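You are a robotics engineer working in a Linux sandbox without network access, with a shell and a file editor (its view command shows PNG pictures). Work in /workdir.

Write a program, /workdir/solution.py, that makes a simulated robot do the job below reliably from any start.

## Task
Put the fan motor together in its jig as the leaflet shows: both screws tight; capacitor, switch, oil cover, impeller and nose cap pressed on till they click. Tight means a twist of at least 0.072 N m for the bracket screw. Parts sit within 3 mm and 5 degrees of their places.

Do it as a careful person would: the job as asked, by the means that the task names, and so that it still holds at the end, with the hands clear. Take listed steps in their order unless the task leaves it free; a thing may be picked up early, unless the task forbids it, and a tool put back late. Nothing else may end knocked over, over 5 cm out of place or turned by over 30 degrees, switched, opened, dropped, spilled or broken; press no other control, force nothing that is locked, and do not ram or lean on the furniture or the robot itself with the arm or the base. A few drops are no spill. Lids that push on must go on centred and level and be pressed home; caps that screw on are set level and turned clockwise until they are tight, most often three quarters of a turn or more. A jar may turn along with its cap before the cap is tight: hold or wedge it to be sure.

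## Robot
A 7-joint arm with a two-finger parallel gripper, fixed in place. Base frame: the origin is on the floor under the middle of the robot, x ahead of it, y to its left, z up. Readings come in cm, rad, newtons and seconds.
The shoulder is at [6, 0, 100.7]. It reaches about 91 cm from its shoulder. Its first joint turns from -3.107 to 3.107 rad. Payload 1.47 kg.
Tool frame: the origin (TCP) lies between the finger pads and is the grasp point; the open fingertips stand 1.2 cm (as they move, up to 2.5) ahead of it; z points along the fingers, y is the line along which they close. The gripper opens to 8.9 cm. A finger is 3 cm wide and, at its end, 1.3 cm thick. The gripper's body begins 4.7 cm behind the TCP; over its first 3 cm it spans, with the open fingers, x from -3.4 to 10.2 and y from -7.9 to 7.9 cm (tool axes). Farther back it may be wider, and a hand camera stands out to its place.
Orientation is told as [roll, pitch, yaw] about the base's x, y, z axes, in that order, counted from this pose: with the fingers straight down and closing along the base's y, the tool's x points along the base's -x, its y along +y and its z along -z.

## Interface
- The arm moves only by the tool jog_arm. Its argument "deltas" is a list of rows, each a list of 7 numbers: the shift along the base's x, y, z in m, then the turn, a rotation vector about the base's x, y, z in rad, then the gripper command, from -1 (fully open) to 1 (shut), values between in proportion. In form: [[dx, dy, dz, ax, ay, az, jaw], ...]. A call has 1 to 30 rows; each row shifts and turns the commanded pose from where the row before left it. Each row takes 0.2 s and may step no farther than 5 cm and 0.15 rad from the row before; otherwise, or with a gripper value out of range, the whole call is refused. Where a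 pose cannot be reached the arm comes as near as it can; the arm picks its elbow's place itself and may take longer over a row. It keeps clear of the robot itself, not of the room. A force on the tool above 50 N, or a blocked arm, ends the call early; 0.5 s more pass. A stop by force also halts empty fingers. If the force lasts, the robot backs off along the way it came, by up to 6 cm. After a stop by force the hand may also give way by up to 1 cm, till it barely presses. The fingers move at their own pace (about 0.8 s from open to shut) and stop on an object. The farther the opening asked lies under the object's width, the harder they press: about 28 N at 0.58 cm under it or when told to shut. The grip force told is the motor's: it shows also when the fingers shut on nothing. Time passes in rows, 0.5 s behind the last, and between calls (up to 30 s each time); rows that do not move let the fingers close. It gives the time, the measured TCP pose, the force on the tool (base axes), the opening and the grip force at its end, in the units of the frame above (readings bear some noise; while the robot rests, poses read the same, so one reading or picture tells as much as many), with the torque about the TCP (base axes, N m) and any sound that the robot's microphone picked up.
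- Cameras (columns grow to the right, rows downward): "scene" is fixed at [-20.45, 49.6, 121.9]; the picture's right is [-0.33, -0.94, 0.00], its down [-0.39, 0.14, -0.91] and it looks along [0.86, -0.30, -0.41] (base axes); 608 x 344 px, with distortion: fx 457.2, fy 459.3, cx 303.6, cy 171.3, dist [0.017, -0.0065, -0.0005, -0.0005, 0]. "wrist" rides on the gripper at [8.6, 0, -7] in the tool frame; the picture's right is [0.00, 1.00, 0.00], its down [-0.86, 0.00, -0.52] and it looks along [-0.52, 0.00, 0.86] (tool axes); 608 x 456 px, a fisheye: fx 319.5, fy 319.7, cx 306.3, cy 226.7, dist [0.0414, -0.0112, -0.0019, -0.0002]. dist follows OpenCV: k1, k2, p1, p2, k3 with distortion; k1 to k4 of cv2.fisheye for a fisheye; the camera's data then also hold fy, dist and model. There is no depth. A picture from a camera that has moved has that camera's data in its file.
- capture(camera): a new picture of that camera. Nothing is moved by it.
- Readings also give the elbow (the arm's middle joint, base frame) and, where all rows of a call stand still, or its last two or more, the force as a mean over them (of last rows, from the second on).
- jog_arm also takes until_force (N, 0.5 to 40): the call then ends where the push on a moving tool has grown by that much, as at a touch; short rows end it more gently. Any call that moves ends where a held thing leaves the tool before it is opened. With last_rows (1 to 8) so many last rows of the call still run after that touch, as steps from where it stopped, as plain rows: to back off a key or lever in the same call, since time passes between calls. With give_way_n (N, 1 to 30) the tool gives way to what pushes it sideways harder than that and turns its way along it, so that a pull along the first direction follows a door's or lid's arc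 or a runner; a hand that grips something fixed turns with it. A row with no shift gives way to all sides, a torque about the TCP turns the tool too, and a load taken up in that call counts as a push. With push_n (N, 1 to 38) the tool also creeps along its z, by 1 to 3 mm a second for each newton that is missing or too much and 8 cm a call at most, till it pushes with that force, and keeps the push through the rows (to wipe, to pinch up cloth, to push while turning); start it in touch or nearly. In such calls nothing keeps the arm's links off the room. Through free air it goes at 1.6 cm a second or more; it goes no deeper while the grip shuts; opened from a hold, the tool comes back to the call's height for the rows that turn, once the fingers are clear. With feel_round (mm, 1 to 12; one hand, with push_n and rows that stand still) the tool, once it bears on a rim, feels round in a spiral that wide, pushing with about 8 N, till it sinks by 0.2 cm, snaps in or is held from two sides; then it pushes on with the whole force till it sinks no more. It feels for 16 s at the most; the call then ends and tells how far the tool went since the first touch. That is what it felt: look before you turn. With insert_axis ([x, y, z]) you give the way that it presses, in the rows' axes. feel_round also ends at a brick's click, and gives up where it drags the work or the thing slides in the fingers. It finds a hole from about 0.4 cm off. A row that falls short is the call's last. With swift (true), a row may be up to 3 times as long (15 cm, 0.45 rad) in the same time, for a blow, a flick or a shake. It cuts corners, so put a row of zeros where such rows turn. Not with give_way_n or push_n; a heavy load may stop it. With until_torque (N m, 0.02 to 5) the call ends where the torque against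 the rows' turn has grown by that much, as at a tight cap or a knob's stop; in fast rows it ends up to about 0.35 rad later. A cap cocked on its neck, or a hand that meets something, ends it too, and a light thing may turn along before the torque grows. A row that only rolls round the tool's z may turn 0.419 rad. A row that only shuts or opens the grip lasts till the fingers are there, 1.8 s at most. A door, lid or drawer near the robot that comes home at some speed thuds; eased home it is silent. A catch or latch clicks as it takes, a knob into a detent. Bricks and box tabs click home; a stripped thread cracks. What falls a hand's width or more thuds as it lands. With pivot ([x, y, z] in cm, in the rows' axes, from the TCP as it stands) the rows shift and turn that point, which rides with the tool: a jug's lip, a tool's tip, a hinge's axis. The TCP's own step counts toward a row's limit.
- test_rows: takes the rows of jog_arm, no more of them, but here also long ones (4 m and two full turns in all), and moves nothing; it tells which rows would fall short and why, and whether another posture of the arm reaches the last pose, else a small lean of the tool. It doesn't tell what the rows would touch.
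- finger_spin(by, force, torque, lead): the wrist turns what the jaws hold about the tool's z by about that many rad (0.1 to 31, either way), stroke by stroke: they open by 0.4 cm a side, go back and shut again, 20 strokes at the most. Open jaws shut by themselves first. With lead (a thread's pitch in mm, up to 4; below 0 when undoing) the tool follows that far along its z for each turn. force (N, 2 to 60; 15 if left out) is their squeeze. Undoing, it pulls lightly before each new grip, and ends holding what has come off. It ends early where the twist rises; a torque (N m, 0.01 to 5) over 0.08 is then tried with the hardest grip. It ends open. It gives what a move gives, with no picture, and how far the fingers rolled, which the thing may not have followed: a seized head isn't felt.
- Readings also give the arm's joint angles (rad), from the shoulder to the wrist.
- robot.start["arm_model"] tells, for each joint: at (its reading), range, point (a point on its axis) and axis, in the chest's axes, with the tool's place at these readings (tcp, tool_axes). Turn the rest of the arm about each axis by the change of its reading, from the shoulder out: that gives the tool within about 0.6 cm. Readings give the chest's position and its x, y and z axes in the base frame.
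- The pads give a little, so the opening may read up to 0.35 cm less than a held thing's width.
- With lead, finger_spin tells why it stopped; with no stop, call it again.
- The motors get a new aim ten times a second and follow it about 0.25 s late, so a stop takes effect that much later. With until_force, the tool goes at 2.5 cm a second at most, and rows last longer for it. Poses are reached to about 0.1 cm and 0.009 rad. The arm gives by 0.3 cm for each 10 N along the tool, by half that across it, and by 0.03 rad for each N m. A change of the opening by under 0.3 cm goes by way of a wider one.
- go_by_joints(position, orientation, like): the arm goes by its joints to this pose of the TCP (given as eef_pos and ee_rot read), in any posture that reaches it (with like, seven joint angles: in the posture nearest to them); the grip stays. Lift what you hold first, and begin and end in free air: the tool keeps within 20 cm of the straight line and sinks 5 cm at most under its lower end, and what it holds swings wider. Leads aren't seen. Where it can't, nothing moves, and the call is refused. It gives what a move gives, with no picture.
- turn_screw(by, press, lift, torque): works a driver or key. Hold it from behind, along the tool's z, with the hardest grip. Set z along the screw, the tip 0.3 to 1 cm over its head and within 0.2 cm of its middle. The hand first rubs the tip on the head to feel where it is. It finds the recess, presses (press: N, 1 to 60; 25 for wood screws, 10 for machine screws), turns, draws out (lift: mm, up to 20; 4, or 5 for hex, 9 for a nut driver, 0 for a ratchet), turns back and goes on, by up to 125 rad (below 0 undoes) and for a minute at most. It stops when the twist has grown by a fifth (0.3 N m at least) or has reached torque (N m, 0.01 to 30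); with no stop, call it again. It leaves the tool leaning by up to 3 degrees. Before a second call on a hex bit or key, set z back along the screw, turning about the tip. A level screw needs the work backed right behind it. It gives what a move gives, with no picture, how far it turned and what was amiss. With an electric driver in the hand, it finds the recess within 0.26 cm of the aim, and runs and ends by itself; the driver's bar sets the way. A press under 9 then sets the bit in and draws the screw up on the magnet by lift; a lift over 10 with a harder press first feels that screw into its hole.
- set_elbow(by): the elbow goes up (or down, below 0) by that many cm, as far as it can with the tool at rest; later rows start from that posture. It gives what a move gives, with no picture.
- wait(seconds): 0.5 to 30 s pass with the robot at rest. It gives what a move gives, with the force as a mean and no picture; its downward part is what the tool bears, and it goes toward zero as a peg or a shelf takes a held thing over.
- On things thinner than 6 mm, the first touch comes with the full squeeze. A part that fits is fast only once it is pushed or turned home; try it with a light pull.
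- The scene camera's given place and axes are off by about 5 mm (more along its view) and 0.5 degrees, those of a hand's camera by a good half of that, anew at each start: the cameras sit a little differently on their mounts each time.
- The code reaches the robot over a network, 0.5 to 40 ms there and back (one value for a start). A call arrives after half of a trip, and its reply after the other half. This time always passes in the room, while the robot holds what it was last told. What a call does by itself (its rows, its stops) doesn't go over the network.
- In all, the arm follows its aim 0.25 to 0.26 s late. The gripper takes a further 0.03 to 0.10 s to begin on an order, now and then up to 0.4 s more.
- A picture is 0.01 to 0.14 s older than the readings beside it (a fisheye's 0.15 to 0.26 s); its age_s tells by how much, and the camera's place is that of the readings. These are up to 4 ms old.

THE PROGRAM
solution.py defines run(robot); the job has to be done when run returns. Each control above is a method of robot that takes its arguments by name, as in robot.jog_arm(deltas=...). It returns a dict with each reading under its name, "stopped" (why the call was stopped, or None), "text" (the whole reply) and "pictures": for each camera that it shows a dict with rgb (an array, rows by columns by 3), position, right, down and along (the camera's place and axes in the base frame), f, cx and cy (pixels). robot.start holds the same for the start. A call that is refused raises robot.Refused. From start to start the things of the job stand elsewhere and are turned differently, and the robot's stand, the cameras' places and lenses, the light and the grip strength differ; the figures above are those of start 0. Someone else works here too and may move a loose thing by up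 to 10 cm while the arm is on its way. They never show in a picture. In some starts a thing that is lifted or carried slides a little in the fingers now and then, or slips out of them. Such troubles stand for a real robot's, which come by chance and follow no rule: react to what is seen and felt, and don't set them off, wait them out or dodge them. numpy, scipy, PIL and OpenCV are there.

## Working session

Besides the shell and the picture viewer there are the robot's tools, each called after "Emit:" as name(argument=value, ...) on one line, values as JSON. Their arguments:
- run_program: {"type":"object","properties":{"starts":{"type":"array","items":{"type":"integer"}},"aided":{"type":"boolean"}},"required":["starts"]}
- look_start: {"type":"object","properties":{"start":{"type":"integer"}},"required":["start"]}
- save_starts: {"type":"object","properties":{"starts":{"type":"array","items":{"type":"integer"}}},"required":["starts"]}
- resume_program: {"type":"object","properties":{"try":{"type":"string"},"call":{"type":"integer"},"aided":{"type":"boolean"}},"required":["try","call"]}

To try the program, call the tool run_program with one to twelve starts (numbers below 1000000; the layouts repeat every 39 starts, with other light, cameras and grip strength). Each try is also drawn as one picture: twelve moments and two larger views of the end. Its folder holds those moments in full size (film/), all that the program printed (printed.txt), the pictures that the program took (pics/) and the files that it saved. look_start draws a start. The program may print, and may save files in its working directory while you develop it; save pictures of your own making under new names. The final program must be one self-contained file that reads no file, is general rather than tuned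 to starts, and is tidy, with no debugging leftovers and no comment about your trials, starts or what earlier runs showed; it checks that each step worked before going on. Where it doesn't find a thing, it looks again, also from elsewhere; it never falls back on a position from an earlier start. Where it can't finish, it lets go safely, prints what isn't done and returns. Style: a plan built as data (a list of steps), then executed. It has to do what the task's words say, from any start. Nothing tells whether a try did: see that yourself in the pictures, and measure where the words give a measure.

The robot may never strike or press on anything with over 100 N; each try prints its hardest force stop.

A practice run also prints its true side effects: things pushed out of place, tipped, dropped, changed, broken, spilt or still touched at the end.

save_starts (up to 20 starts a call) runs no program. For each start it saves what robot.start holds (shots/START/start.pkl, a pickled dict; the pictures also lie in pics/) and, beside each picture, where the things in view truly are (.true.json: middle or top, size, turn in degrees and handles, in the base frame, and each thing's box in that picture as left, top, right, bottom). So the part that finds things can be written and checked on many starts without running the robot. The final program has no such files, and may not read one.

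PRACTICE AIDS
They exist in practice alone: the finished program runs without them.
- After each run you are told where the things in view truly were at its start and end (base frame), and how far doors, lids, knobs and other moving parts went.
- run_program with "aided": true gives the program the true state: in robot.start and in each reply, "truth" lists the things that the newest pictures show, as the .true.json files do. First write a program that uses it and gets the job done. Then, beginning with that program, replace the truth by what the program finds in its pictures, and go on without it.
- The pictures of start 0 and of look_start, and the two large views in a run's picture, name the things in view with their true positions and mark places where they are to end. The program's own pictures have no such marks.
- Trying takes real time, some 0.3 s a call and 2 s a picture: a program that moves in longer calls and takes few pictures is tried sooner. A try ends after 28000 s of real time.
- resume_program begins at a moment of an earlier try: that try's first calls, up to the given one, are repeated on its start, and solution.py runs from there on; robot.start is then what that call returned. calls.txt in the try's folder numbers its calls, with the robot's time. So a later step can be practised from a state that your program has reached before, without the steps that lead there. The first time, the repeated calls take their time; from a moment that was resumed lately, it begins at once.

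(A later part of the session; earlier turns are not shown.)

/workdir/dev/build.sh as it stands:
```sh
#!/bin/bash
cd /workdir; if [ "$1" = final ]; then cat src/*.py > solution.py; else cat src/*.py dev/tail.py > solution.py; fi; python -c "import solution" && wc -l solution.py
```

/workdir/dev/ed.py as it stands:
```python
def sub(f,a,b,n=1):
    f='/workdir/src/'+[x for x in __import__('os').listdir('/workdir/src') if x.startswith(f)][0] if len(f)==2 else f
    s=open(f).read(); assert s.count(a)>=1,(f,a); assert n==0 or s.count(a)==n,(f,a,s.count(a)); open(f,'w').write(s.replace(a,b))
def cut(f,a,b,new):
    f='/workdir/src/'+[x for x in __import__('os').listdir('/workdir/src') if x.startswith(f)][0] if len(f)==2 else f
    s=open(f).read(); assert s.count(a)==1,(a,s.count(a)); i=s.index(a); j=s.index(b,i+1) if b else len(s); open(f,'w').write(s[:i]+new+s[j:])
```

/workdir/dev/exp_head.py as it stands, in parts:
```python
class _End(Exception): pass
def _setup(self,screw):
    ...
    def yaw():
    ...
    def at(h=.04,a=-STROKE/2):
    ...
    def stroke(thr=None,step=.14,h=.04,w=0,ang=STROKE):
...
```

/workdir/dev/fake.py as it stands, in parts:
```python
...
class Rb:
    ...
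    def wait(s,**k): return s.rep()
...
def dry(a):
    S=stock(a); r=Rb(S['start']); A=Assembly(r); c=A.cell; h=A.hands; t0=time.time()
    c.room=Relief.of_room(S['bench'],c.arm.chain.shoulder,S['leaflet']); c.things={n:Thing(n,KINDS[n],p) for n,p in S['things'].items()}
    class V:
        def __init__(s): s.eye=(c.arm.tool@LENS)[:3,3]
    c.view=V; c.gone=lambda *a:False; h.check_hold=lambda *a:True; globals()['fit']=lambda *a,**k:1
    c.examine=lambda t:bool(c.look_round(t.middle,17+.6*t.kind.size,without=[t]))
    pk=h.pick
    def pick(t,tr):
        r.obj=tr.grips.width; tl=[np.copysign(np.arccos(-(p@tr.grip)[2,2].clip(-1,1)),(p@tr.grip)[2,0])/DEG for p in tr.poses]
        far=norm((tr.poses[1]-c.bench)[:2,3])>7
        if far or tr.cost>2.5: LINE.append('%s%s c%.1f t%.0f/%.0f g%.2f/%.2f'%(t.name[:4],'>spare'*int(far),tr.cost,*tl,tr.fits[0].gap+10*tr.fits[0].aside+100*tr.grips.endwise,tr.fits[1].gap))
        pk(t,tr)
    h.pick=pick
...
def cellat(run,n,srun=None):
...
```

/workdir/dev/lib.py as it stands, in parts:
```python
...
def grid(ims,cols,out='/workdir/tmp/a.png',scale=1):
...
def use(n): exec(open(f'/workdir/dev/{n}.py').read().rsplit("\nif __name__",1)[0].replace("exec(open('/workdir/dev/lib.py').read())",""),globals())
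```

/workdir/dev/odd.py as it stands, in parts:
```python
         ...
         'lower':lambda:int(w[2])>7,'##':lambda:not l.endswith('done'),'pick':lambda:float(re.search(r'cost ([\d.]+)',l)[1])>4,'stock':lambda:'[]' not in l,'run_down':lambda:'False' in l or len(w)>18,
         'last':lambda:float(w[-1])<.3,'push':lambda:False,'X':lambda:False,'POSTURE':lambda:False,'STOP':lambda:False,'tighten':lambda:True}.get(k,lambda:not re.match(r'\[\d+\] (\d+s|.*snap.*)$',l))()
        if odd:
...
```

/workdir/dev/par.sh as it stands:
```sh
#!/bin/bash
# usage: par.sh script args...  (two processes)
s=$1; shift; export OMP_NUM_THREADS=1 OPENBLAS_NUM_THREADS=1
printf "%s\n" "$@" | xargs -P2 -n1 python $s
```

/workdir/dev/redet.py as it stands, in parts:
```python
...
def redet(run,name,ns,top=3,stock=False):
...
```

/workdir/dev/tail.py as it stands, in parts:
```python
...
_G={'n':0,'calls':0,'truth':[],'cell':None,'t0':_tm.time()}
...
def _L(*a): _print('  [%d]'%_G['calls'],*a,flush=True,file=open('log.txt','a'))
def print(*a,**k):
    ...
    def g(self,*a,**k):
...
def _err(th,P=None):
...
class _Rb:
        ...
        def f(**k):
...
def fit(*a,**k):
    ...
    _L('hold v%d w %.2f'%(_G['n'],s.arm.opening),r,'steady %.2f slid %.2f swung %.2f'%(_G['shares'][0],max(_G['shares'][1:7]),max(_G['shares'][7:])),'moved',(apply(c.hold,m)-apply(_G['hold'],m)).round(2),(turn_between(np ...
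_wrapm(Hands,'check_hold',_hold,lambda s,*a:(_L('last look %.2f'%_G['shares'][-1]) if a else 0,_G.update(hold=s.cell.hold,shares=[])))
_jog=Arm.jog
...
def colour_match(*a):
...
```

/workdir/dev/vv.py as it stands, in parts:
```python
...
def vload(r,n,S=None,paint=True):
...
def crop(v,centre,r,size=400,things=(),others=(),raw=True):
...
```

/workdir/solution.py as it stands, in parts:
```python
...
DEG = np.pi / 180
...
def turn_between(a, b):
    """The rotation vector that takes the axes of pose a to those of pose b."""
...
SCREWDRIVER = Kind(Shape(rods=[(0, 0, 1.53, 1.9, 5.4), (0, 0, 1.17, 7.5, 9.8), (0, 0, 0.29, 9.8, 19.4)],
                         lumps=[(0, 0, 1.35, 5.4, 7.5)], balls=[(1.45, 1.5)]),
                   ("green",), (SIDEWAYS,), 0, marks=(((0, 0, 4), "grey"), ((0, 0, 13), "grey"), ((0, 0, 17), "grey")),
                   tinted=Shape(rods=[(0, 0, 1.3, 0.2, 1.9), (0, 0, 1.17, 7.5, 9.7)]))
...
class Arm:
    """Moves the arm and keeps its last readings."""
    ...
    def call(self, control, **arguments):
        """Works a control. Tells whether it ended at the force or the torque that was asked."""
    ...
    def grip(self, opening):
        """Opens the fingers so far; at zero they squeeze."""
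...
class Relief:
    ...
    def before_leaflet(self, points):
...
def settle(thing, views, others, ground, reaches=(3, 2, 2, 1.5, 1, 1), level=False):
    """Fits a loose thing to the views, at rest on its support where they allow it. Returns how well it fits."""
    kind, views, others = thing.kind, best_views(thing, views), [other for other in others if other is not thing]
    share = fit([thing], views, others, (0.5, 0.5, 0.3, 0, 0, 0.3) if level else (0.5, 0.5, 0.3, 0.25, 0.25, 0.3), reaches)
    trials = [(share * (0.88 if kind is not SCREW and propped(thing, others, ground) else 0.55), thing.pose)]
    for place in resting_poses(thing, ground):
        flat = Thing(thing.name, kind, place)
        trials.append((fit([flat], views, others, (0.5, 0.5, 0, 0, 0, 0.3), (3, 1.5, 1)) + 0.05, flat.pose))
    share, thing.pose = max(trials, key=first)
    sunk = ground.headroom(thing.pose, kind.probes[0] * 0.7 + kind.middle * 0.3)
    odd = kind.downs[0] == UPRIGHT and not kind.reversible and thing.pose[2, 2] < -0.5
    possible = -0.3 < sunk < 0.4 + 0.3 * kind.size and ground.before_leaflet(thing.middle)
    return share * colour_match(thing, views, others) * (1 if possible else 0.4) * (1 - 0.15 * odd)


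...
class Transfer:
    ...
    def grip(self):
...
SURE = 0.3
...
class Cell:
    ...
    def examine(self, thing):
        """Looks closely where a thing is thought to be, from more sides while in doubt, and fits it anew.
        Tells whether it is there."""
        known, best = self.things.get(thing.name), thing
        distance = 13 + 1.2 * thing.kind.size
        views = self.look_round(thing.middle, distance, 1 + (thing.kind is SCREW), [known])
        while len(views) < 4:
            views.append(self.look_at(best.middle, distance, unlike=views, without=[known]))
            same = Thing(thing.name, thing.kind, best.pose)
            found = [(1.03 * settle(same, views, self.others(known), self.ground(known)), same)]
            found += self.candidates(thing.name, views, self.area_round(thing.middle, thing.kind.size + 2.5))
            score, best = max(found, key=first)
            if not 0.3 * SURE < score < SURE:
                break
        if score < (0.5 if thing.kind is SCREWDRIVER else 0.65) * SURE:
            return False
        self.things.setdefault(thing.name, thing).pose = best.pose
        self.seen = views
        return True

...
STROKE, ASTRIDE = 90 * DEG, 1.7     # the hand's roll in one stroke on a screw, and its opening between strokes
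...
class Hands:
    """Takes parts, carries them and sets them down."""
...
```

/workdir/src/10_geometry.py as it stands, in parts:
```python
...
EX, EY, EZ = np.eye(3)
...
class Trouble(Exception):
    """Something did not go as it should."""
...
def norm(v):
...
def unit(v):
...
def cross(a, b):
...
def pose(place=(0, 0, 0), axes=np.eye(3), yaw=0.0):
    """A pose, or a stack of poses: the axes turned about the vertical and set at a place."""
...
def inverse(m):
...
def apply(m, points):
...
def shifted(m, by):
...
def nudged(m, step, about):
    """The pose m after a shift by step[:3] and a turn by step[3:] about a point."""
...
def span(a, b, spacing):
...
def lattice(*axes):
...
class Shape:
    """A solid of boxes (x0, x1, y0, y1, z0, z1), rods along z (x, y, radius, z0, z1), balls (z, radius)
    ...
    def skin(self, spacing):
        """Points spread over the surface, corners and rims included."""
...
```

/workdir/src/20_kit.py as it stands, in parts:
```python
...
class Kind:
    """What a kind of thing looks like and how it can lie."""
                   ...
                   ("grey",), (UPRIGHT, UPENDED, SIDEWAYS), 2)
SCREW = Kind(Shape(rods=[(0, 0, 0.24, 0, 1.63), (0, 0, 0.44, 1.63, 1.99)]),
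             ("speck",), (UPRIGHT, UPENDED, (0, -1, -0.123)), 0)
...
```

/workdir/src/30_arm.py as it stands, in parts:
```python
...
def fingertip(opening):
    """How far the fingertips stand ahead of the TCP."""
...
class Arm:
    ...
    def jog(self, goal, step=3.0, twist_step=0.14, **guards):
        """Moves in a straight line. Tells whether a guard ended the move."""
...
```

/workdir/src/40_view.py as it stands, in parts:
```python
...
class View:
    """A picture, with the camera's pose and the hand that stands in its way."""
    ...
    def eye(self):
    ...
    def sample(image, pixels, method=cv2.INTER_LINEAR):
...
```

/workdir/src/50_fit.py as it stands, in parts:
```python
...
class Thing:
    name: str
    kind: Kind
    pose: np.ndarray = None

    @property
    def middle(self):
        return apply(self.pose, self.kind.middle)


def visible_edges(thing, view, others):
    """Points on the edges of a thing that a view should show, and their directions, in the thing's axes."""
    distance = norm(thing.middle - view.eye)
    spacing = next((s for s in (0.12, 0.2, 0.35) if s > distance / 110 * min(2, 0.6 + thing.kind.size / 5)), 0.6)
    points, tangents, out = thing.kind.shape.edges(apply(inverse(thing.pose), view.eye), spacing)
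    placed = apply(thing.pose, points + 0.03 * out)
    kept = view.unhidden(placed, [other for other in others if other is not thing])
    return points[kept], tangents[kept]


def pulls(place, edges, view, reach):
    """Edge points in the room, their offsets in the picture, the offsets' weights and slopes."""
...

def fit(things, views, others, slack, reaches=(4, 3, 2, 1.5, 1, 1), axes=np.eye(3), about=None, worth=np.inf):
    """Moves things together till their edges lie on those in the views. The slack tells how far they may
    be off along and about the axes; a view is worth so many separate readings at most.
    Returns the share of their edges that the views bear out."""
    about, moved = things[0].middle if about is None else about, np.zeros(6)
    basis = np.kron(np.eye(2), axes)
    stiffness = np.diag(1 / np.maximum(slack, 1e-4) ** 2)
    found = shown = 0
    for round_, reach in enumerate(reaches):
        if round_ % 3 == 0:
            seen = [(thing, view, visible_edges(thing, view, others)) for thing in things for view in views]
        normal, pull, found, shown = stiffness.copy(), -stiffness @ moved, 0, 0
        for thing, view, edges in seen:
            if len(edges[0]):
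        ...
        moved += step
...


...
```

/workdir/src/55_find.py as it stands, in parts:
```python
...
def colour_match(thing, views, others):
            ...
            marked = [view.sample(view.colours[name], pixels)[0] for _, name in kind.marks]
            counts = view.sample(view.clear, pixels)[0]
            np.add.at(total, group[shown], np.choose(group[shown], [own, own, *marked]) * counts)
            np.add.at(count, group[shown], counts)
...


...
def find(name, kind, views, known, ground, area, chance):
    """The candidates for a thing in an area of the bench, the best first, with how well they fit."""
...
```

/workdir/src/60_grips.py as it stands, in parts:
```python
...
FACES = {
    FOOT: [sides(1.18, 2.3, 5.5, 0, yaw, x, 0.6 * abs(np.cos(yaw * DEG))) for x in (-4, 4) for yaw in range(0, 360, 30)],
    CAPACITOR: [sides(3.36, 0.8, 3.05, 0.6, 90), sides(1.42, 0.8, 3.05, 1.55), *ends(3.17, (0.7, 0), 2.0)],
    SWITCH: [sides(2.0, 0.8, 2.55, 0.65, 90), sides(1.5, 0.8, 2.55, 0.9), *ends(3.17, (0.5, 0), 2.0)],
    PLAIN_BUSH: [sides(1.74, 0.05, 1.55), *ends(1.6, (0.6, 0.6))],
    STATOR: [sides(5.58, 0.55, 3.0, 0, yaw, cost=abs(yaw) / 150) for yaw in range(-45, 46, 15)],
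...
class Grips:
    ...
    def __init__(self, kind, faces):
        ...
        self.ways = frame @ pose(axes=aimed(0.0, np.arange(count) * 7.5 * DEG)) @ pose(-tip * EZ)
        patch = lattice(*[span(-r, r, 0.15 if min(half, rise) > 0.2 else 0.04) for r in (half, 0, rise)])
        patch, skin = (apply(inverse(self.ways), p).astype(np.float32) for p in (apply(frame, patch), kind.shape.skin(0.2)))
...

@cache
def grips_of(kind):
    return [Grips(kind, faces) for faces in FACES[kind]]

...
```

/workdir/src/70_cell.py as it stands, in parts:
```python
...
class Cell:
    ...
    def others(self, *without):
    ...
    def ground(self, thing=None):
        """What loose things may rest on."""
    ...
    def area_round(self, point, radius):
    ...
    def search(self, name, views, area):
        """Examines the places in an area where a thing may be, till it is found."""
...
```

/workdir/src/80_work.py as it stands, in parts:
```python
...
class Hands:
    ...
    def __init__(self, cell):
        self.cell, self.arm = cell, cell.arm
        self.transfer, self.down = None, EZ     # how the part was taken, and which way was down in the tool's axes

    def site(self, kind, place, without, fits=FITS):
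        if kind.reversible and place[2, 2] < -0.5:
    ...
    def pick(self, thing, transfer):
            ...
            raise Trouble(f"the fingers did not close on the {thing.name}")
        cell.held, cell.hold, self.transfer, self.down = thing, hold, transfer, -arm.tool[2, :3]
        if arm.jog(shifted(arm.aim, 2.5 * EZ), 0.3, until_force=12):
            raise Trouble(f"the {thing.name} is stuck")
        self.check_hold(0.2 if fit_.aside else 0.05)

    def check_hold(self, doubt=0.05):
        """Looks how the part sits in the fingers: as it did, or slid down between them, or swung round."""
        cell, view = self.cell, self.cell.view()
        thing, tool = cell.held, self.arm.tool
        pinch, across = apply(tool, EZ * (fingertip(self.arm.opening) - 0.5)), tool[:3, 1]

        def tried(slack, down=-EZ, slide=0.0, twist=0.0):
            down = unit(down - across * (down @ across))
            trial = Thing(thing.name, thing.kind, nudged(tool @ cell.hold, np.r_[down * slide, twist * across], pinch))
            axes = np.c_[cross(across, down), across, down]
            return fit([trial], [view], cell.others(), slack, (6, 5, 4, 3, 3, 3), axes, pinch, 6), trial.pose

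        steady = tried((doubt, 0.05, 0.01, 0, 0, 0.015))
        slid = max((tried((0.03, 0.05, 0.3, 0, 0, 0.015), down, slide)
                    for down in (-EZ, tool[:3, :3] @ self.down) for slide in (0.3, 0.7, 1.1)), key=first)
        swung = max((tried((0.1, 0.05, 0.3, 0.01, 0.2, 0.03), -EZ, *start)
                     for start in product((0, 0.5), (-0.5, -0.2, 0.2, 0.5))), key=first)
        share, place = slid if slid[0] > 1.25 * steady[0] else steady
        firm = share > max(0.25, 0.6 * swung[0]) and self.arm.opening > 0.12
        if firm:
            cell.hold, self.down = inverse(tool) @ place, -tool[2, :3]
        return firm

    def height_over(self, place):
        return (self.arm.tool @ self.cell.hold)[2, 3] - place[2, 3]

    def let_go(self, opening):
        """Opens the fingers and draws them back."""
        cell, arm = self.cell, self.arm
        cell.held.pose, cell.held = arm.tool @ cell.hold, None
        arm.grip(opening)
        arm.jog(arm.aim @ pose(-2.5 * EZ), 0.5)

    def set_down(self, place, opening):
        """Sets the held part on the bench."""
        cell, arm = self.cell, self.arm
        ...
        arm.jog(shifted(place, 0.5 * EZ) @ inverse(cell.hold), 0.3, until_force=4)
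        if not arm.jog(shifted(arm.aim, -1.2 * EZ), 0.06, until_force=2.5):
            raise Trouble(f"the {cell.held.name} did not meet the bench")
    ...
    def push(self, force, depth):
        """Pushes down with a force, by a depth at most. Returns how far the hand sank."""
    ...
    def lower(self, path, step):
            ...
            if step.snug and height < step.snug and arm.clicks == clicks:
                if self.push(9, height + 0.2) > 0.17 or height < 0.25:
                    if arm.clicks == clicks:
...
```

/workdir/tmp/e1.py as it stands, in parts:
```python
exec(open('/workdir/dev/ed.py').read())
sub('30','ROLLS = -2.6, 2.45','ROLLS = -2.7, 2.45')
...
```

View /workdir/tmp/a.png

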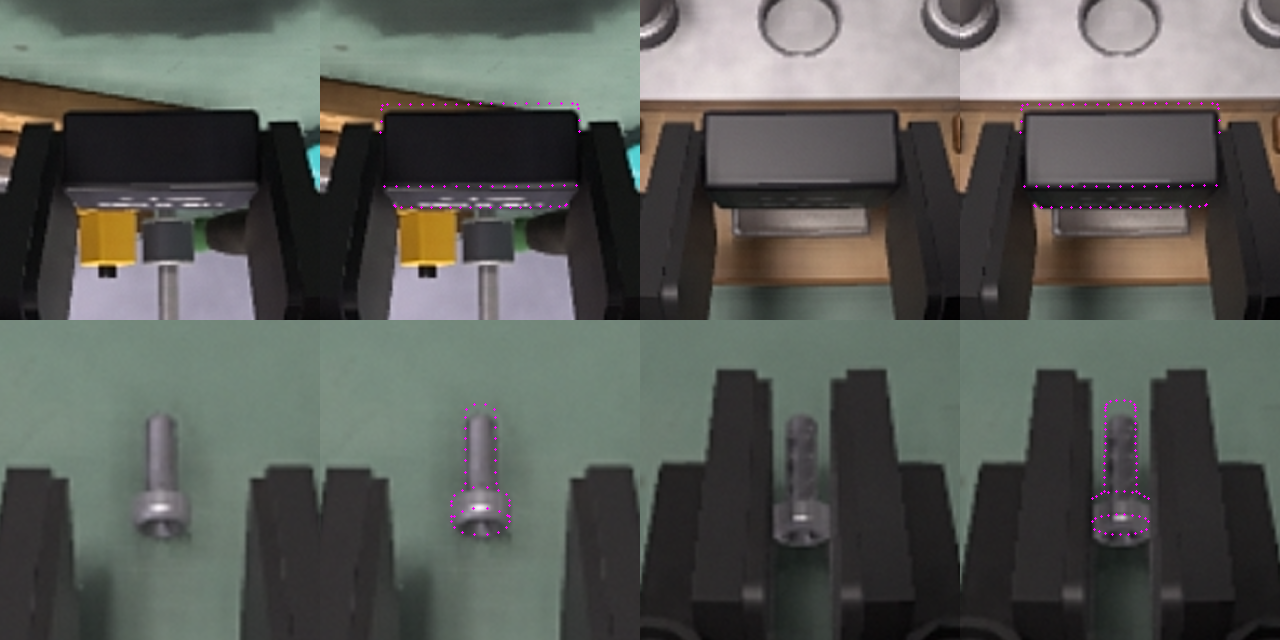

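```bash
cd /workdir; python - <<'E'
import re,glob,numpy as np
for d in sorted(glob.glob('runs/03[5-9]*')+glob.glob('runs/042*')):
    try: L=open(d+'/log.txt').read().splitlines()
    except: continue
    n=0;pe=''
    for l in L:
        if ' examine ' in l: pe=l[l.index('tilt'):]
        if ' pick ' in l: cur=re.search(r'pick (.*) cost.*tilts (\[.*?\])',l); first=1
        m=re.search(r'hold v(\d+).*steady (\S+) slid (\S+).*moved \[(.*?)\].*truth-est \[(.*?)\]',l)
        if m:
            n+=1; mv=np.array(m[4].split(),float); te=np.array(m[5].split(),float)
            if cur[1]!='impeller' and (np.linalg.norm(mv)>.15 or np.linalg.norm(te)>.2): print(d[5:],cur[1],cur[2],'v'+m[1],'first' if first else 'later',m[2],m[3],'moved',mv,'te',te, re.sub(' +',' ',pe) if first else '')
            first=0
    print(d[5:],n,'holds')
E
```

```text
035_start18 capacitor [-30, 60] v31 first 0.37 0.40 moved [ 0.48  0.   -0.2 ] te [0.24 0.58 0.23] tilt 90.0 truth-est [ 0.04 0. -0.01] tilt 90
035_start18 capacitor [-30, 60] v32 later 0.60 0.68 moved [ 0.05 -0.01  0.04] te [-0.35 -0.37 -0.46] 
035_start18 6 holds
035_start3 3 holds
035_start5 foot bracket [0, 0] v20 later 0.76 0.78 moved [-0.01  0.03  0.  ] te [ 0.11  0.21 -0.13] 
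035_start5 switch [60, -30] v32 later 0.49 0.75 moved [-0.43  0.03  0.26] te [ 0.34  0.41 -0.07] 
035_start5 capacitor [34, 38] v45 first 0.76 0.75 moved [ 0.01 -0.01  0.01] te [ 0.03  0.08 -0.2 ] tilt 94.0 truth-est [ 0.06 0.06 -0.15] tilt 90
035_start5 capacitor [34, 38] v46 later 0.63 0.81 moved [-0.61 -0.01  0.77] te [-0.07  0.07  0.78] 
035_start5 spacer [-3, 0] v79 later 0.70 0.59 moved [-0.    0.03  0.  ] te [ 0.09  0.04 -0.22] 
035_start5 nose cap [1, 0] v138 later 0.52 0.64 moved [-0.05  0.   -0.  ] te [-0.02  0.08 -0.21] 
035_start5 32 holds
035_start7 foot bracket [-23, -23] v19 first 0.66 0.68 moved [ 0.01  0.01 -0.  ] te [-0.03 -0.12 -0.18] tilt 0.2 truth-est [ 0.07 -0.18 -0.15] tilt 0
035_start7 foot bracket [-23, -23] v21 later 0.21 0.37 moved [ 0.31 -0.02  0.59] te [ 0.12  0.26 -0.06] 
035_start7 foot bracket [0, 0] v25 first 0.59 0.71 moved [ 0.04 -0.04  0.  ] te [ 0.04  0.09 -0.23] tilt 0.0 truth-est [ 0.06 -0.01 -0.16] tilt 0
035_start7 switch [46, -45] v32 first 0.71 0.68 moved [-0.   -0.01 -0.  ] te [ 0.1  -0.07 -0.19] tilt 91.2 truth-est [ 0.04 -0.02 -0.25] tilt 90
035_start7 switch [46, -45] v33 later 0.36 0.57 moved [ 0.18 -0.02  0.18] te [-0.28 -0.24 -0.08] 
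035_start7 7 holds
037_start18 18 holds
037_start3 0 holds
037_start7 foot bracket [0, 0] v21 first 0.75 0.71 moved [-0.06 -0.04 -0.  ] te [-0.04 -0.22 -0.02] tilt 0.0 truth-est [ 0.05 -0.12 0. ] tilt 0
037_start7 switch [54, -38] v29 later 0.37 0.68 moved [ 0.19 -0.01  0.25] te [-0.02 -0.12 -0.06] 
037_start7 capacitor [29, 30] v41 later 0.48 0.54 moved [-0.03 -0.03 -0.02] te [ 0.11 -0.04 -0.21] 
037_start7 top bracket [1, 0] v82 first 0.65 0.72 moved [ 0.01 -0.04  0.  ] te [ 0.07  0.   -0.28] tilt 1.4 truth-est [ 0.01 -0.01 -0.28] tilt 0
037_start7 top bracket [1, 0] v83 later 0.60 0.63 moved [ 0.   -0.01  0.  ] te [-0.05 -0.02 -0.28] 
037_start7 top bracket [1, 0] v84 later 0.67 0.71 moved [-0.   -0.02  0.  ] te [ 0.02 -0.04 -0.2 ] 
037_start7 23 holds
037_start8 2 holds
039_start40 14 holds
039_start42 33 holds
039_start47 first screw [9, 38] v101 first 0.46 0.58 moved [-0.02  0.01 -0.  ] te [ 0.46 -0.26  0.02] tilt 37.6 truth-est [ 0.44 -0.25 -0.03] tilt 0
039_start47 first screw [9, 38] v102 later 0.54 0.57 moved [-0.02  0.   -0.01] te [ 0.43 -0.17  0.27] 
039_start47 first screw [8, 8] v121 later 0.60 0.59 moved [-0.01  0.01 -0.  ] te [ 0.14  0.01 -0.2 ] 
039_start47 40 holds
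039_start57 switch [9, 0] v29 later 0.57 0.56 moved [-0.02  0.01 -0.  ] te [-0.13  0.08 -0.14] 
039_start57 32 holds
042_start41 capacitor [-38, 52] v54 later 0.61 0.77 moved [-0.27  0.    0.21] te [ 0.03 -0.03  0.26] 
042_start41 second screw [60, -23] v113 first 0.52 0.73 moved [-0.62  0.01  0.35] te [-0.14 -0.06  0.69] tilt 83.0 truth-est [-0.07 -0. -0.06] tilt 81
042_start41 second screw [60, -23] v114 later 0.74 0.71 moved [ 0.    0.01 -0.  ] te [ 0.51 -0.49  0.25] 
042_start41 second screw [60, -23] v115 later 0.74 0.70 moved [-0.   -0.01 -0.  ] te [-0.1  -0.1   0.73] 
042_start41 second screw [60, -23] v116 later 0.73 0.69 moved [-0. -0. -0.] te [-0.15 -0.11  0.71] 
042_start41 second screw [60, -23] v117 later 0.74 0.69 moved [ 0. -0.  0.] te [-0.08 -0.12  0.69] 
042_start41 second screw [60, -23] v118 later 0.74 0.71 moved [-0. -0. -0.] te [-0.06 -0.1   0.69] 
042_start41 second screw [60, -23] v119 later 0.75 0.72 moved [-0.  0. -0.] te [-0.05 -0.11  0.71] 
042_start41 second screw [60, -23] v120 later 0.75 0.72 moved [ 0. -0.  0.] te [-0.13 -0.02  0.71] 
042_start41 second screw [60, -23] v121 later 0.75 0.70 moved [ 0. -0.  0.] te [-0.06 -0.08  0.69] 
042_start41 35 holds
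042_start42 18 holds
042_start45 switch [14, 0] v32 first 0.60 0.67 moved [0.02 0.02 0.01] te [-0.03 -0.04 -0.3 ] tilt 76.0 truth-est [ 0. 0.06 -0.12] tilt 76
042_start45 switch [14, 0] v33 later 0.60 0.64 moved [0.   0.01 0.  ] te [ 0.11 -0.07 -0.27] 
042_start45 34 holds
042_start79 34 holds
```

```bash
cd /workdir; python - <<'E'
import re,glob,numpy as np
for d in sorted(glob.glob('runs/03[5-9]*')+glob.glob('runs/042*')):
    try: L=open(d+'/log.txt').read().splitlines()
    except: continue
    out=[];P=[]
    for l in L:
        if ' pick ' in l: cur=re.search(r'pick (.*) cost.* w (\S+)',l); P=[]
        m=re.search(r'push (\d+) (\S+) -> sank (\S+)',l)
        if m: P.append('%s:%.2f/%s'%(m[1],float(m[2])-(.2 if m[1]=='9' else .4),m[3]))
        if 'snap' in l or 'click' in l: P.append('*')
        m=re.search(r'lower (\d+) touches.*-> (\S+)',l)
        if m and P: out.append('%s%s n%s %s'%(cur[1][:3],cur[2][:3] if cur[1][0] in 'sc' else '',m[1],' '.join(P[:3]+['..']+P[-3:] if len(P)>6 else P)))
        if ' press ' in l: out.append('PRESS')
    if out: print(d[5:],' | '.join(out).replace('0.','.'))
E
```

```text
035_start18 swi2.0 n2 9:.51/.19 * 20:.32/.37 | cap3.3 n56 9:.68/.01 9:.65/.01 9:.68/.02 .. 9:.67/.02 9:.67/.03 9:.67/.01
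035_start5 swi2.0 n40 9:.63/-.02 9:.66/.01 9:.63/.01 .. 9:.71/.44 * 20:.27/.29 | cap3.3 n2 * 9:.53/.39 | oil n2 9:.85/.64 * 20:.21/.38 | imp n1 * 9:.08/.12 | nos n12 9:.28/.00 9:.31/.01 9:.31/.01 .. 9:.31/.01 * 9:.32/.14
035_start7 swi2.0 n10 9:.71/.02 9:.70/.05 9:.65/.04 9:.59/.03 9:.55/.21 20:.34/.54
037_start18 swi2.0 n2 9:.43/.23 * 20:.19/.33 | cap3.3 n3 9:.55/.25 * 20:.32/.33
037_start7 swi2.0 n3 9:.54/.29 * 20:.25/.30 | cap3.3 n3 9:.92/.47 * 20:.44/.30
039_start40 swi2.0 n3 9:.52/.27 * 20:.26/.27 | cap3.3 n3 9:.62/.29 * 20:.34/.28
039_start42 swi2.0 n3 9:.54/.33 * 20:.22/.24 | cap3.3 n3 9:.59/.28 * 20:.32/.33 | oil n2 9:.63/.50 * 20:.13/.50 | imp n1 * | nos n2 * 9:.25/.13
039_start47 swi2.0 n4 9:.54/.04 9:.55/.24 * 20:.32/.34 | cap3.3 n3 9:.53/.26 * 20:.29/.30 | oil n2 9:.09/.00 * 20:.09/.15 | imp n1 * | nos n3 9:.14/.01 * 20:.13/.12
039_start57 swi2.0 n3 9:.56/.25 * 20:.31/.36 | cap3.3 n3 9:.54/.32 * 20:.24/.25 | oil n3 9:.72/.57 * 20:.15/.28 | imp n1 * | nos n2 * 9:.25/.13
042_start41 swi2.0 n3 9:.53/.22 * 20:.31/.33 | cap3.3 n2 9:.34/.26 * 20:.09/.39
042_start42 swi2.0 n3 9:.52/.29 * 20:.24/.28 | cap3.3 n3 9:.55/.25 * 20:.31/.38
042_start45 swi2.0 n2 9:.59/.26 * 20:.34/.36 | cap3.3 n2 9:.65/.31 * 20:.35/.28 | oil n3 9:.10/.01 * 20:.09/.19 | imp n1 * | nos n1 9:.12/.02 * 20:.10/.32
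042_start79 swi2.0 n2 * 9:.53/.35 | cap1.4 n24 9:.57/.12 9:.47/.02 9:.43/.01 .. 9:.31/.07 * 9:.24/.23 | oil n2 9:.71/.63 * 20:.08/.20 | imp n1 * | nos n3 * 9:.12/.14
```

```bash
cd /workdir; cat > tmp/t.py <<'E'
exec(open('/workdir/dev/lib.py').read()); use('redet')
ims=[]
run,ns='042_start42',(17,18,19,20)
F,views,c=redet(run,'second screw',ns); th=F[0][1]; o=c.others()
for v in views:
    print(colour_match(th,[v],o).round(2),fit([Thing('a',SCREW,th.pose)],[v],o,(.01,)*6,(1,)).round(2),norm(v.eye-th.middle).round(1),apply(inverse(c.bench),v.eye).round(0))
    ims+=crop(v,th.middle,2.2,200,[th],raw=True)
    w=View.__new__(View); w.__dict__=dict(v.__dict__); w.rgb=(np.dstack([v.colours['speck'],v.colours['bench'],v.colours['grey']]).clip(0,1)*255).astype(np.uint8); ims+=crop(w,th.middle,2.2,200,raw=False)
grid(ims,6)
E
python tmp/t.py
```

```text
042_start42 second screw (17, 18, 19, 20) 0.18 tilt 0.0 te [-0.   -0.04  0.  ] tilt 0 | 0.17 tilt 0.0 te [-0.   -0.03  0.01] tilt 0 | 0.17 tilt 0.0 te [-0.   -0.03  0.01] tilt 0
0.37 0.36 20.0 [15.  9. 16.]
0.59 0.49 23.6 [29.  5. 25.]
0.29 0.35 19.9 [19. 15. 15.]
0.33 0.28 20.0 [15.  1. 15.]
```

View /workdir/tmp/a.png

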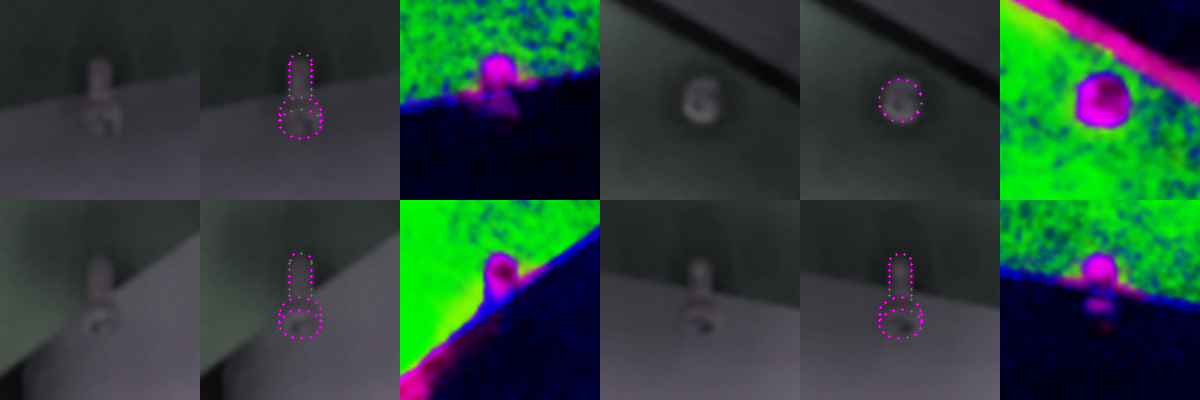

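```bash
cd /workdir; python - <<'E'
exec(open('/workdir/dev/ed.py').read())
sub('55','''            counts = view.sample(view.clear, pixels)[0]
''','''            counts = view.sample(view.clear, pixels)[0] * (1 - 0.8 * (kind is SCREW) * view.sample(view.beyond, pixels)[0])
''')
sub('20','SCREW = Kind(Shape(rods=[(0, 0, 0.24, 0, 1.63), (0, 0, 0.44, 1.63, 1.99)]),','SCREW = Kind(Shape(rods=[(0, 0, 0.24, 0.08, 1.63), (0, 0, 0.43, 1.63, 1.99)], lumps=[(0, 0, 0.2, 0, 0.08)]),')
cut('60','        patch = lattice(*[span(-r','@cache\ndef grips_of','''        patch = apply(frame, lattice(*[span(-r, r, np.clip(r / 4, 0.04, 0.15)) for r in (half, 0, rise)]))
        aside = np.array([0, 0.4, 0.8, 1.05, 1.28, *np.arange(1.7, max(half, rise) + 1.2, 0.6)])
        shifts = lattice(np.unique(np.r_[aside, -aside]), [0], 0.15 * np.arange(-10, 12))
        costs = np.array([self.judge(shifts, *(apply(back, p) for p in (patch, kind.shape.skin(0.2), kind.middle)))
                          for back in inverse(self.ways)])
        self.way, shift = np.nonzero(np.isfinite(costs))
        self.poses, self.cost = self.ways[self.way] @ pose(shifts[shift]), costs[self.way, shift] + faces.cost

    def judge(self, shifts, patch, skin, weight_at):
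        """How poorly the pads hold the part's faces at some shifts of the tool; without end where they cannot."""
        tip, across = fingertip(self.width), np.abs(skin[:, 0] - shifts[:, :1])
        wider = (across < 1.65) & (np.abs(np.abs(skin[:, 1]) - self.width / 2 - 2.5) < 2.46)
        deepest = np.minimum(np.where(wider, skin[:, 2], 99).min(1) - tip - 0.08, np.where(across < 4, skin[:, 2], 99).min(1) + 4)
        x, behind = patch[:, 0] - shifts[:, :1], tip + shifts[:, 2:] - patch[:, 2]
        within = np.minimum(1.5 - np.abs(x), np.minimum(behind, 3.2 - behind))
        covered, secure = (within > 0.02) / ((within > 0.02).sum(1, keepdims=True) + 1e-9), within.max(1)
        middle = [(covered * c).sum(1) for c in (x, behind)]
        length = np.sqrt(12 * sum((covered * (c - m[:, None]) ** 2).sum(1) for c, m in zip((x, behind), middle)))
        lever = np.hypot(weight_at[0] - shifts[:, 0] - middle[0], tip - weight_at[2] + shifts[:, 2] - middle[1])
        cost = 0.2 / secure.clip(0.1, 0.7) + 0.35 / length.clip(0.1) + 0.12 * lever + 0.1 * np.abs(shifts[:, 0])
        return np.where((secure > 0.14) & (length > 0.2) & (behind.min(1) < 0.5) & (shifts[:, 2] < deepest), cost, np.inf)


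''')
sub('50','''    pose: np.ndarray = None

''','''    pose: np.ndarray = None
    outline: tuple = None       # its edges as one picture showed them, to be looked for in place of its kind's

''')
sub('50','''    distance = norm(thing.middle - view.eye)
    spacing''','''    if thing.outline:
        return thing.outline
    distance = norm(thing.middle - view.eye)
    spacing''')
sub('50','''def fit(things, views''','''def traced(thing, view, others):
    """A thing's edges, set right on those in a view."""
    points, tangents = edges = visible_edges(thing, view, others)
    if not len(points):
        return None
    _, offset, weight, slope = pulls(thing.pose, edges, view, 5)
    points = points + (slope * (offset / norm(slope) ** 2)[:, None]) @ thing.pose[:3, :3]
    return points[weight > 0.05], tangents[weight > 0.05]


def fit(things, views''')
cut('80','        cell.held, cell.hold, self.transfer, self.down =','    def height_over','''        cell.held, cell.hold, self.transfer, self.down = thing, hold, transfer, -arm.tool[2, :3]
        view, gripped = cell.view(), Thing(thing.name, thing.kind, arm.tool @ hold)
        slack = (0.2 if fit_.aside else 0.07, 0.05, 0.04, 0, 0, 0.015)
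        fit([gripped], [view], cell.others(), slack, (6, 5, 4, 3, 3, 3), self.hold_axes(-EZ), self.pinch, 6)
        cell.hold, self.outline = inverse(arm.tool) @ gripped.pose, traced(gripped, view, cell.others())
        if arm.jog(shifted(arm.aim, 2.5 * EZ), 0.3, until_force=12):
            raise Trouble(f"the {thing.name} is stuck")
        self.check_hold()

    @property
    def pinch(self):
        return apply(self.arm.tool, EZ * (fingertip(self.arm.opening) - 0.5))

    def hold_axes(self, down):
        across = self.arm.tool[:3, 1]
        down = unit(down - across * (down @ across))
        return np.c_[cross(across, down), across, down]

    def check_hold(self):
        """Looks how the part sits in the fingers: as it did, or slid down between them, or swung round."""
        cell, view = self.cell, self.cell.view()
        thing, tool = cell.held, self.arm.tool

        def tried(slack, down=-EZ, slide=0.0, twist=0.0):
            axes = self.hold_axes(down)
            place = nudged(tool @ cell.hold, np.r_[axes[:, 2] * slide, axes[:, 1] * twist], self.pinch)
            trial = Thing(thing.name, thing.kind, place, self.outline)
            return fit([trial], [view], cell.others(), slack, (5, 4, 3, 2, 2, 2), axes, self.pinch, 12), trial.pose

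        steady = tried((0.02, 0.02, 0.01, 0, 0, 0.005))[0]
        slid, place = max((tried((0.03, 0.03, 0.3, 0, 0, 0.01), down, slide)
                           for down in (-EZ, tool[:3, :3] @ self.down) for slide in (0.2, 0.6, 1.1)), key=first)
        swung = max(tried((0.1, 0.05, 0.3, 0.01, 0.2, 0.03), -EZ, *start)[0]
                    for start in product((0, 0.5), (-0.5, -0.2, 0.2, 0.5)))
        has_slid = slid > 1.2 * steady
        firm = (slid if has_slid else steady) > max(0.2, 0.65 * swung) and self.arm.opening > 0.12
        if firm:
            cell.hold, self.down = inverse(tool) @ place if has_slid else cell.hold, -tool[2, :3]
        return firm

''')
sub('80','''        self.transfer, self.down = None, EZ     # how the part was taken, and which way was down in the tool's axes
''','''        self.transfer, self.down = None, EZ     # how the part was taken, and which way was down in the tool's axes
        self.outline = None                     # its edges as the camera saw them then
''')
sub('80','if self.push(9, height + 0.2) > 0.17 or height < 0.25:','if self.push(9, height + 0.2) > 0.085 or height < 0.25 or step.shaft is not None:')
sub('80','if not arm.jog(shifted(arm.aim, -1.2 * EZ), 0.06, until_force=2.5):','if not arm.jog(shifted(arm.aim, -2 * EZ), 0.08, until_force=2.5):')
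sub('dev/tail.py',"lambda s,*a:(_L('last look %.2f'%_G['shares'][-1]) if a else 0,_G.update(hold=s.cell.hold,shares=[])))","lambda s,*a:(_G.update(hold=s.cell.hold,shares=[])))\n_traced=traced\ndef traced(t,v,o):\n    r=_traced(t,v,o); _L('gripped v%d'%_G['n'],'look %.2f fit %.2f n %d'%(*_G['shares'][-2:],len(r[0])),_err(t)); return r")
sub('dev/odd.py',"'push':lambda:False,","'push':lambda:False,'REFUSED':lambda:'found no way' not in l,'gripped':lambda:(e and cur!='impeller') or float(w[4])<.3,")
sub('dev/fake.py',"globals()['fit']=lambda *a,**k:1","globals()['fit']=lambda *a,**k:1; globals()['traced']=lambda *a:None")
E
cat > tmp/t.py <<'E'
exec(open('/workdir/dev/lib.py').read()); use('redet')
import resource
for k in FACES: t=time.time(); print([len(g.cost) for g in grips_of(k)][:5],'%.1fs'%(time.time()-t),end='; ')
print(resource.getrusage(resource.RUSAGE_SELF).ru_maxrss/1024)
for run,ns in (('042_start42',(17,18,19,20)),('042_start42',(21,22,23)),('042_start42',(24,25,26,27)),('039_start42',(16,17)),('039_start42',(18,19)),('039_start42',(14,15))):
    A,c,r,S=cellat(run,ns[-1]); views=[vload(run,n,S)[0] for n in ns]; v=views[-1]
    ray=v.pose[:3,:3]@unit([0,-.2,1]); spot=v.eye+ray*(75.2-v.eye[2])/ray[2]
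    F=find('second screw',SCREW,views,c.others(),c.ground(),c.area_round(spot,3.8),c.chance); print(run,ns,[('%.2f'%s,apply(inverse(c.bench),t.middle).round(1)) for s,t in F[:2]])
E
python tmp/t.py
```

```text
[3049, 2905, 3226, 3145, 3238] 16.6s; [9616, 12708, 3779, 3779] 0.3s; [8002, 9066, 2777, 2777] 0.2s; [3926, 121, 121] 0.0s; [586, 3588, 6068, 6068, 6068] 1.7s; [3190, 3368, 3724] 0.3s; [2562, 99, 99] 0.0s; [13883, 12134, 12159, 12159, 12134] 3.0s; [1530, 45, 45] 0.0s; [2244, 121, 121] 0.0s; [3238, 187, 187] 0.1s; [316, 520, 536, 382, 316] 1.6s; [3108] 0.0s; 145.91796875
042_start42 (17, 18, 19, 20) [('0.20', array([29. ,  4.8,  1.2])), ('0.20', array([29. ,  4.8,  1.2]))]
042_start42 (21, 22, 23) [('0.10', array([22.6, 24.8,  1.2])), ('0.10', array([22.9, 24.8,  1.2]))]
042_start42 (24, 25, 26, 27) [('0.11', array([-6.9, 24.7,  1.2])), ('0.10', array([-7. , 24.7,  1.2]))]
039_start42 (16, 17) [('0.15', array([-7.5, 24.9,  1.2])), ('0.15', array([-7.1, 24.9,  1.2]))]
039_start42 (18, 19) [('0.13', array([-7.9, 24.8,  0.8])), ('0.13', array([-8.1, 24.8,  0.9]))]
039_start42 (14, 15) [('0.12', array([29. ,  4.8,  1.2])), ('0.11', array([29.1,  4.8,  1.2]))]
```

```bash
cd /workdir; python - <<'E'
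exec(open('/workdir/dev/ed.py').read())
sub('60','''        tip, across = fingertip(self.width), np.abs(skin[:, 0] - shifts[:, :1])
''','''        tip, (aside, column) = fingertip(self.width), np.unique(shifts[:, 0], return_inverse=True)
        across = np.abs(skin[:, 0] - aside[:, None])
''')
sub('60','(shifts[:, 2] < deepest), cost','(shifts[:, 2] < deepest[column]), cost')
sub('55','ground.before_leaflet(thing.middle)\n    return share','ground.before_leaflet(thing.pose[:3, 3] if kind is SCREW else thing.middle)\n    return share')
sub('70','if score < (0.5 if thing.kind is SCREWDRIVER else 0.65) * SURE:','if score < (0.5 if thing.kind in (SCREW, SCREWDRIVER) else 0.65) * SURE:')
E
cat > tmp/x1.py <<'E'
def _ratchet(self, angle, strokes):
    roll = np.r_[0, 0, 0, self.aim[:3, 2] * angle / 4]
    rows = [[*(roll * way).tolist(), jaw] for sign, jaw in ((1, 1-(.6+.05)/4.45), (-1, self.jaw)) for way in (0, *[sign] * 4)]
    for done in range(0, strokes, 3): self.call("jog_arm", deltas=rows * min(3, strokes - done))
Arm.ratchet=_ratchet
_rd=Hands.run_down
def _exp(self,screw):
    r=_rd(self,screw)
    if not r: return r
    try:
        _setup(self,screw); say('level',round(level,2),yaw())
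        say('pinch',[(thr,stroke(thr,.1,0),yaw()) for thr in (.035,.05)])
        def top(F,w,thr=.2):
            arm.jog(shifted(arm.aim,1.5*EZ)); at(1.5); arm.grip(w if w else .02); at(.8); arm.jog(shifted(arm.aim,-.9*EZ),.06,until_force=3); z=arm.tool[2,3]-middle[2,3]-level; s=arm.tool; Fz=0
            try:
                arm.call('jog_arm',deltas=[[0.]*6+[arm.jaw]]*10,push_n=F); arm.aim=s=arm.tool; Fz=arm.reply['wrist_force'][2]
                st=arm.jog(s@pose(yaw=1.4),twist_step=.08,push_n=F,until_torque=thr)
            except Trouble as e: st=str(e)[:50]
            tq=np.mean([arm.robot.wait(seconds=.5)['ft_torque'][2] for _ in range(4)])
            r='%s%.0f(z%.2f>%.2f F%.0f w%.2f tq%.3f)'%({True:'*',False:'-'}.get(st,st),norm(turn_between(arm.tool,s))/DEG,z,arm.tool[2,3]-middle[2,3]-level,Fz,arm.opening,tq)
            arm.aim=arm.tool; arm.jog(shifted(arm.aim,2*EZ)); arm.aim=arm.tool; arm.grip(ASTRIDE); return r
        for F,thr in ((12,.2),(22,.2),(30,.09),(37,.09),(37,.2),(37,.2)): say('top',F,thr,top(F,0,thr),yaw())
        at(.7); say('pinch',[(thr,stroke(thr,.1,0),yaw()) for thr in (.072,None,None)])
        at(2)
    except Trouble as e: say('EXP',e); arm.grip(2.3); arm.jog(shifted(arm.aim,2*EZ))
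    return True
Hands.run_down=_exp
E
dev/par.sh dev/fake.py 039_start57 039_start47 2>&1 | tail -5; cat src/*.py dev/tail.py dev/exp_head.py tmp/x1.py > solution.py; python -c "import solution"
```

```text
039_start57 37s swit>spare c0.7 t-11/-8 g0.60/0.60 | hub
039_start47 46s swit>spare c0.7 t0/0 g0.60/0.60 | swit c3.4 t67/-23 g0.60/0.20 | capa>spare c2.7 t0/0 g100.60/0.60 | hub | top >spare c2.4 t13/13 g0.60/0.60
```

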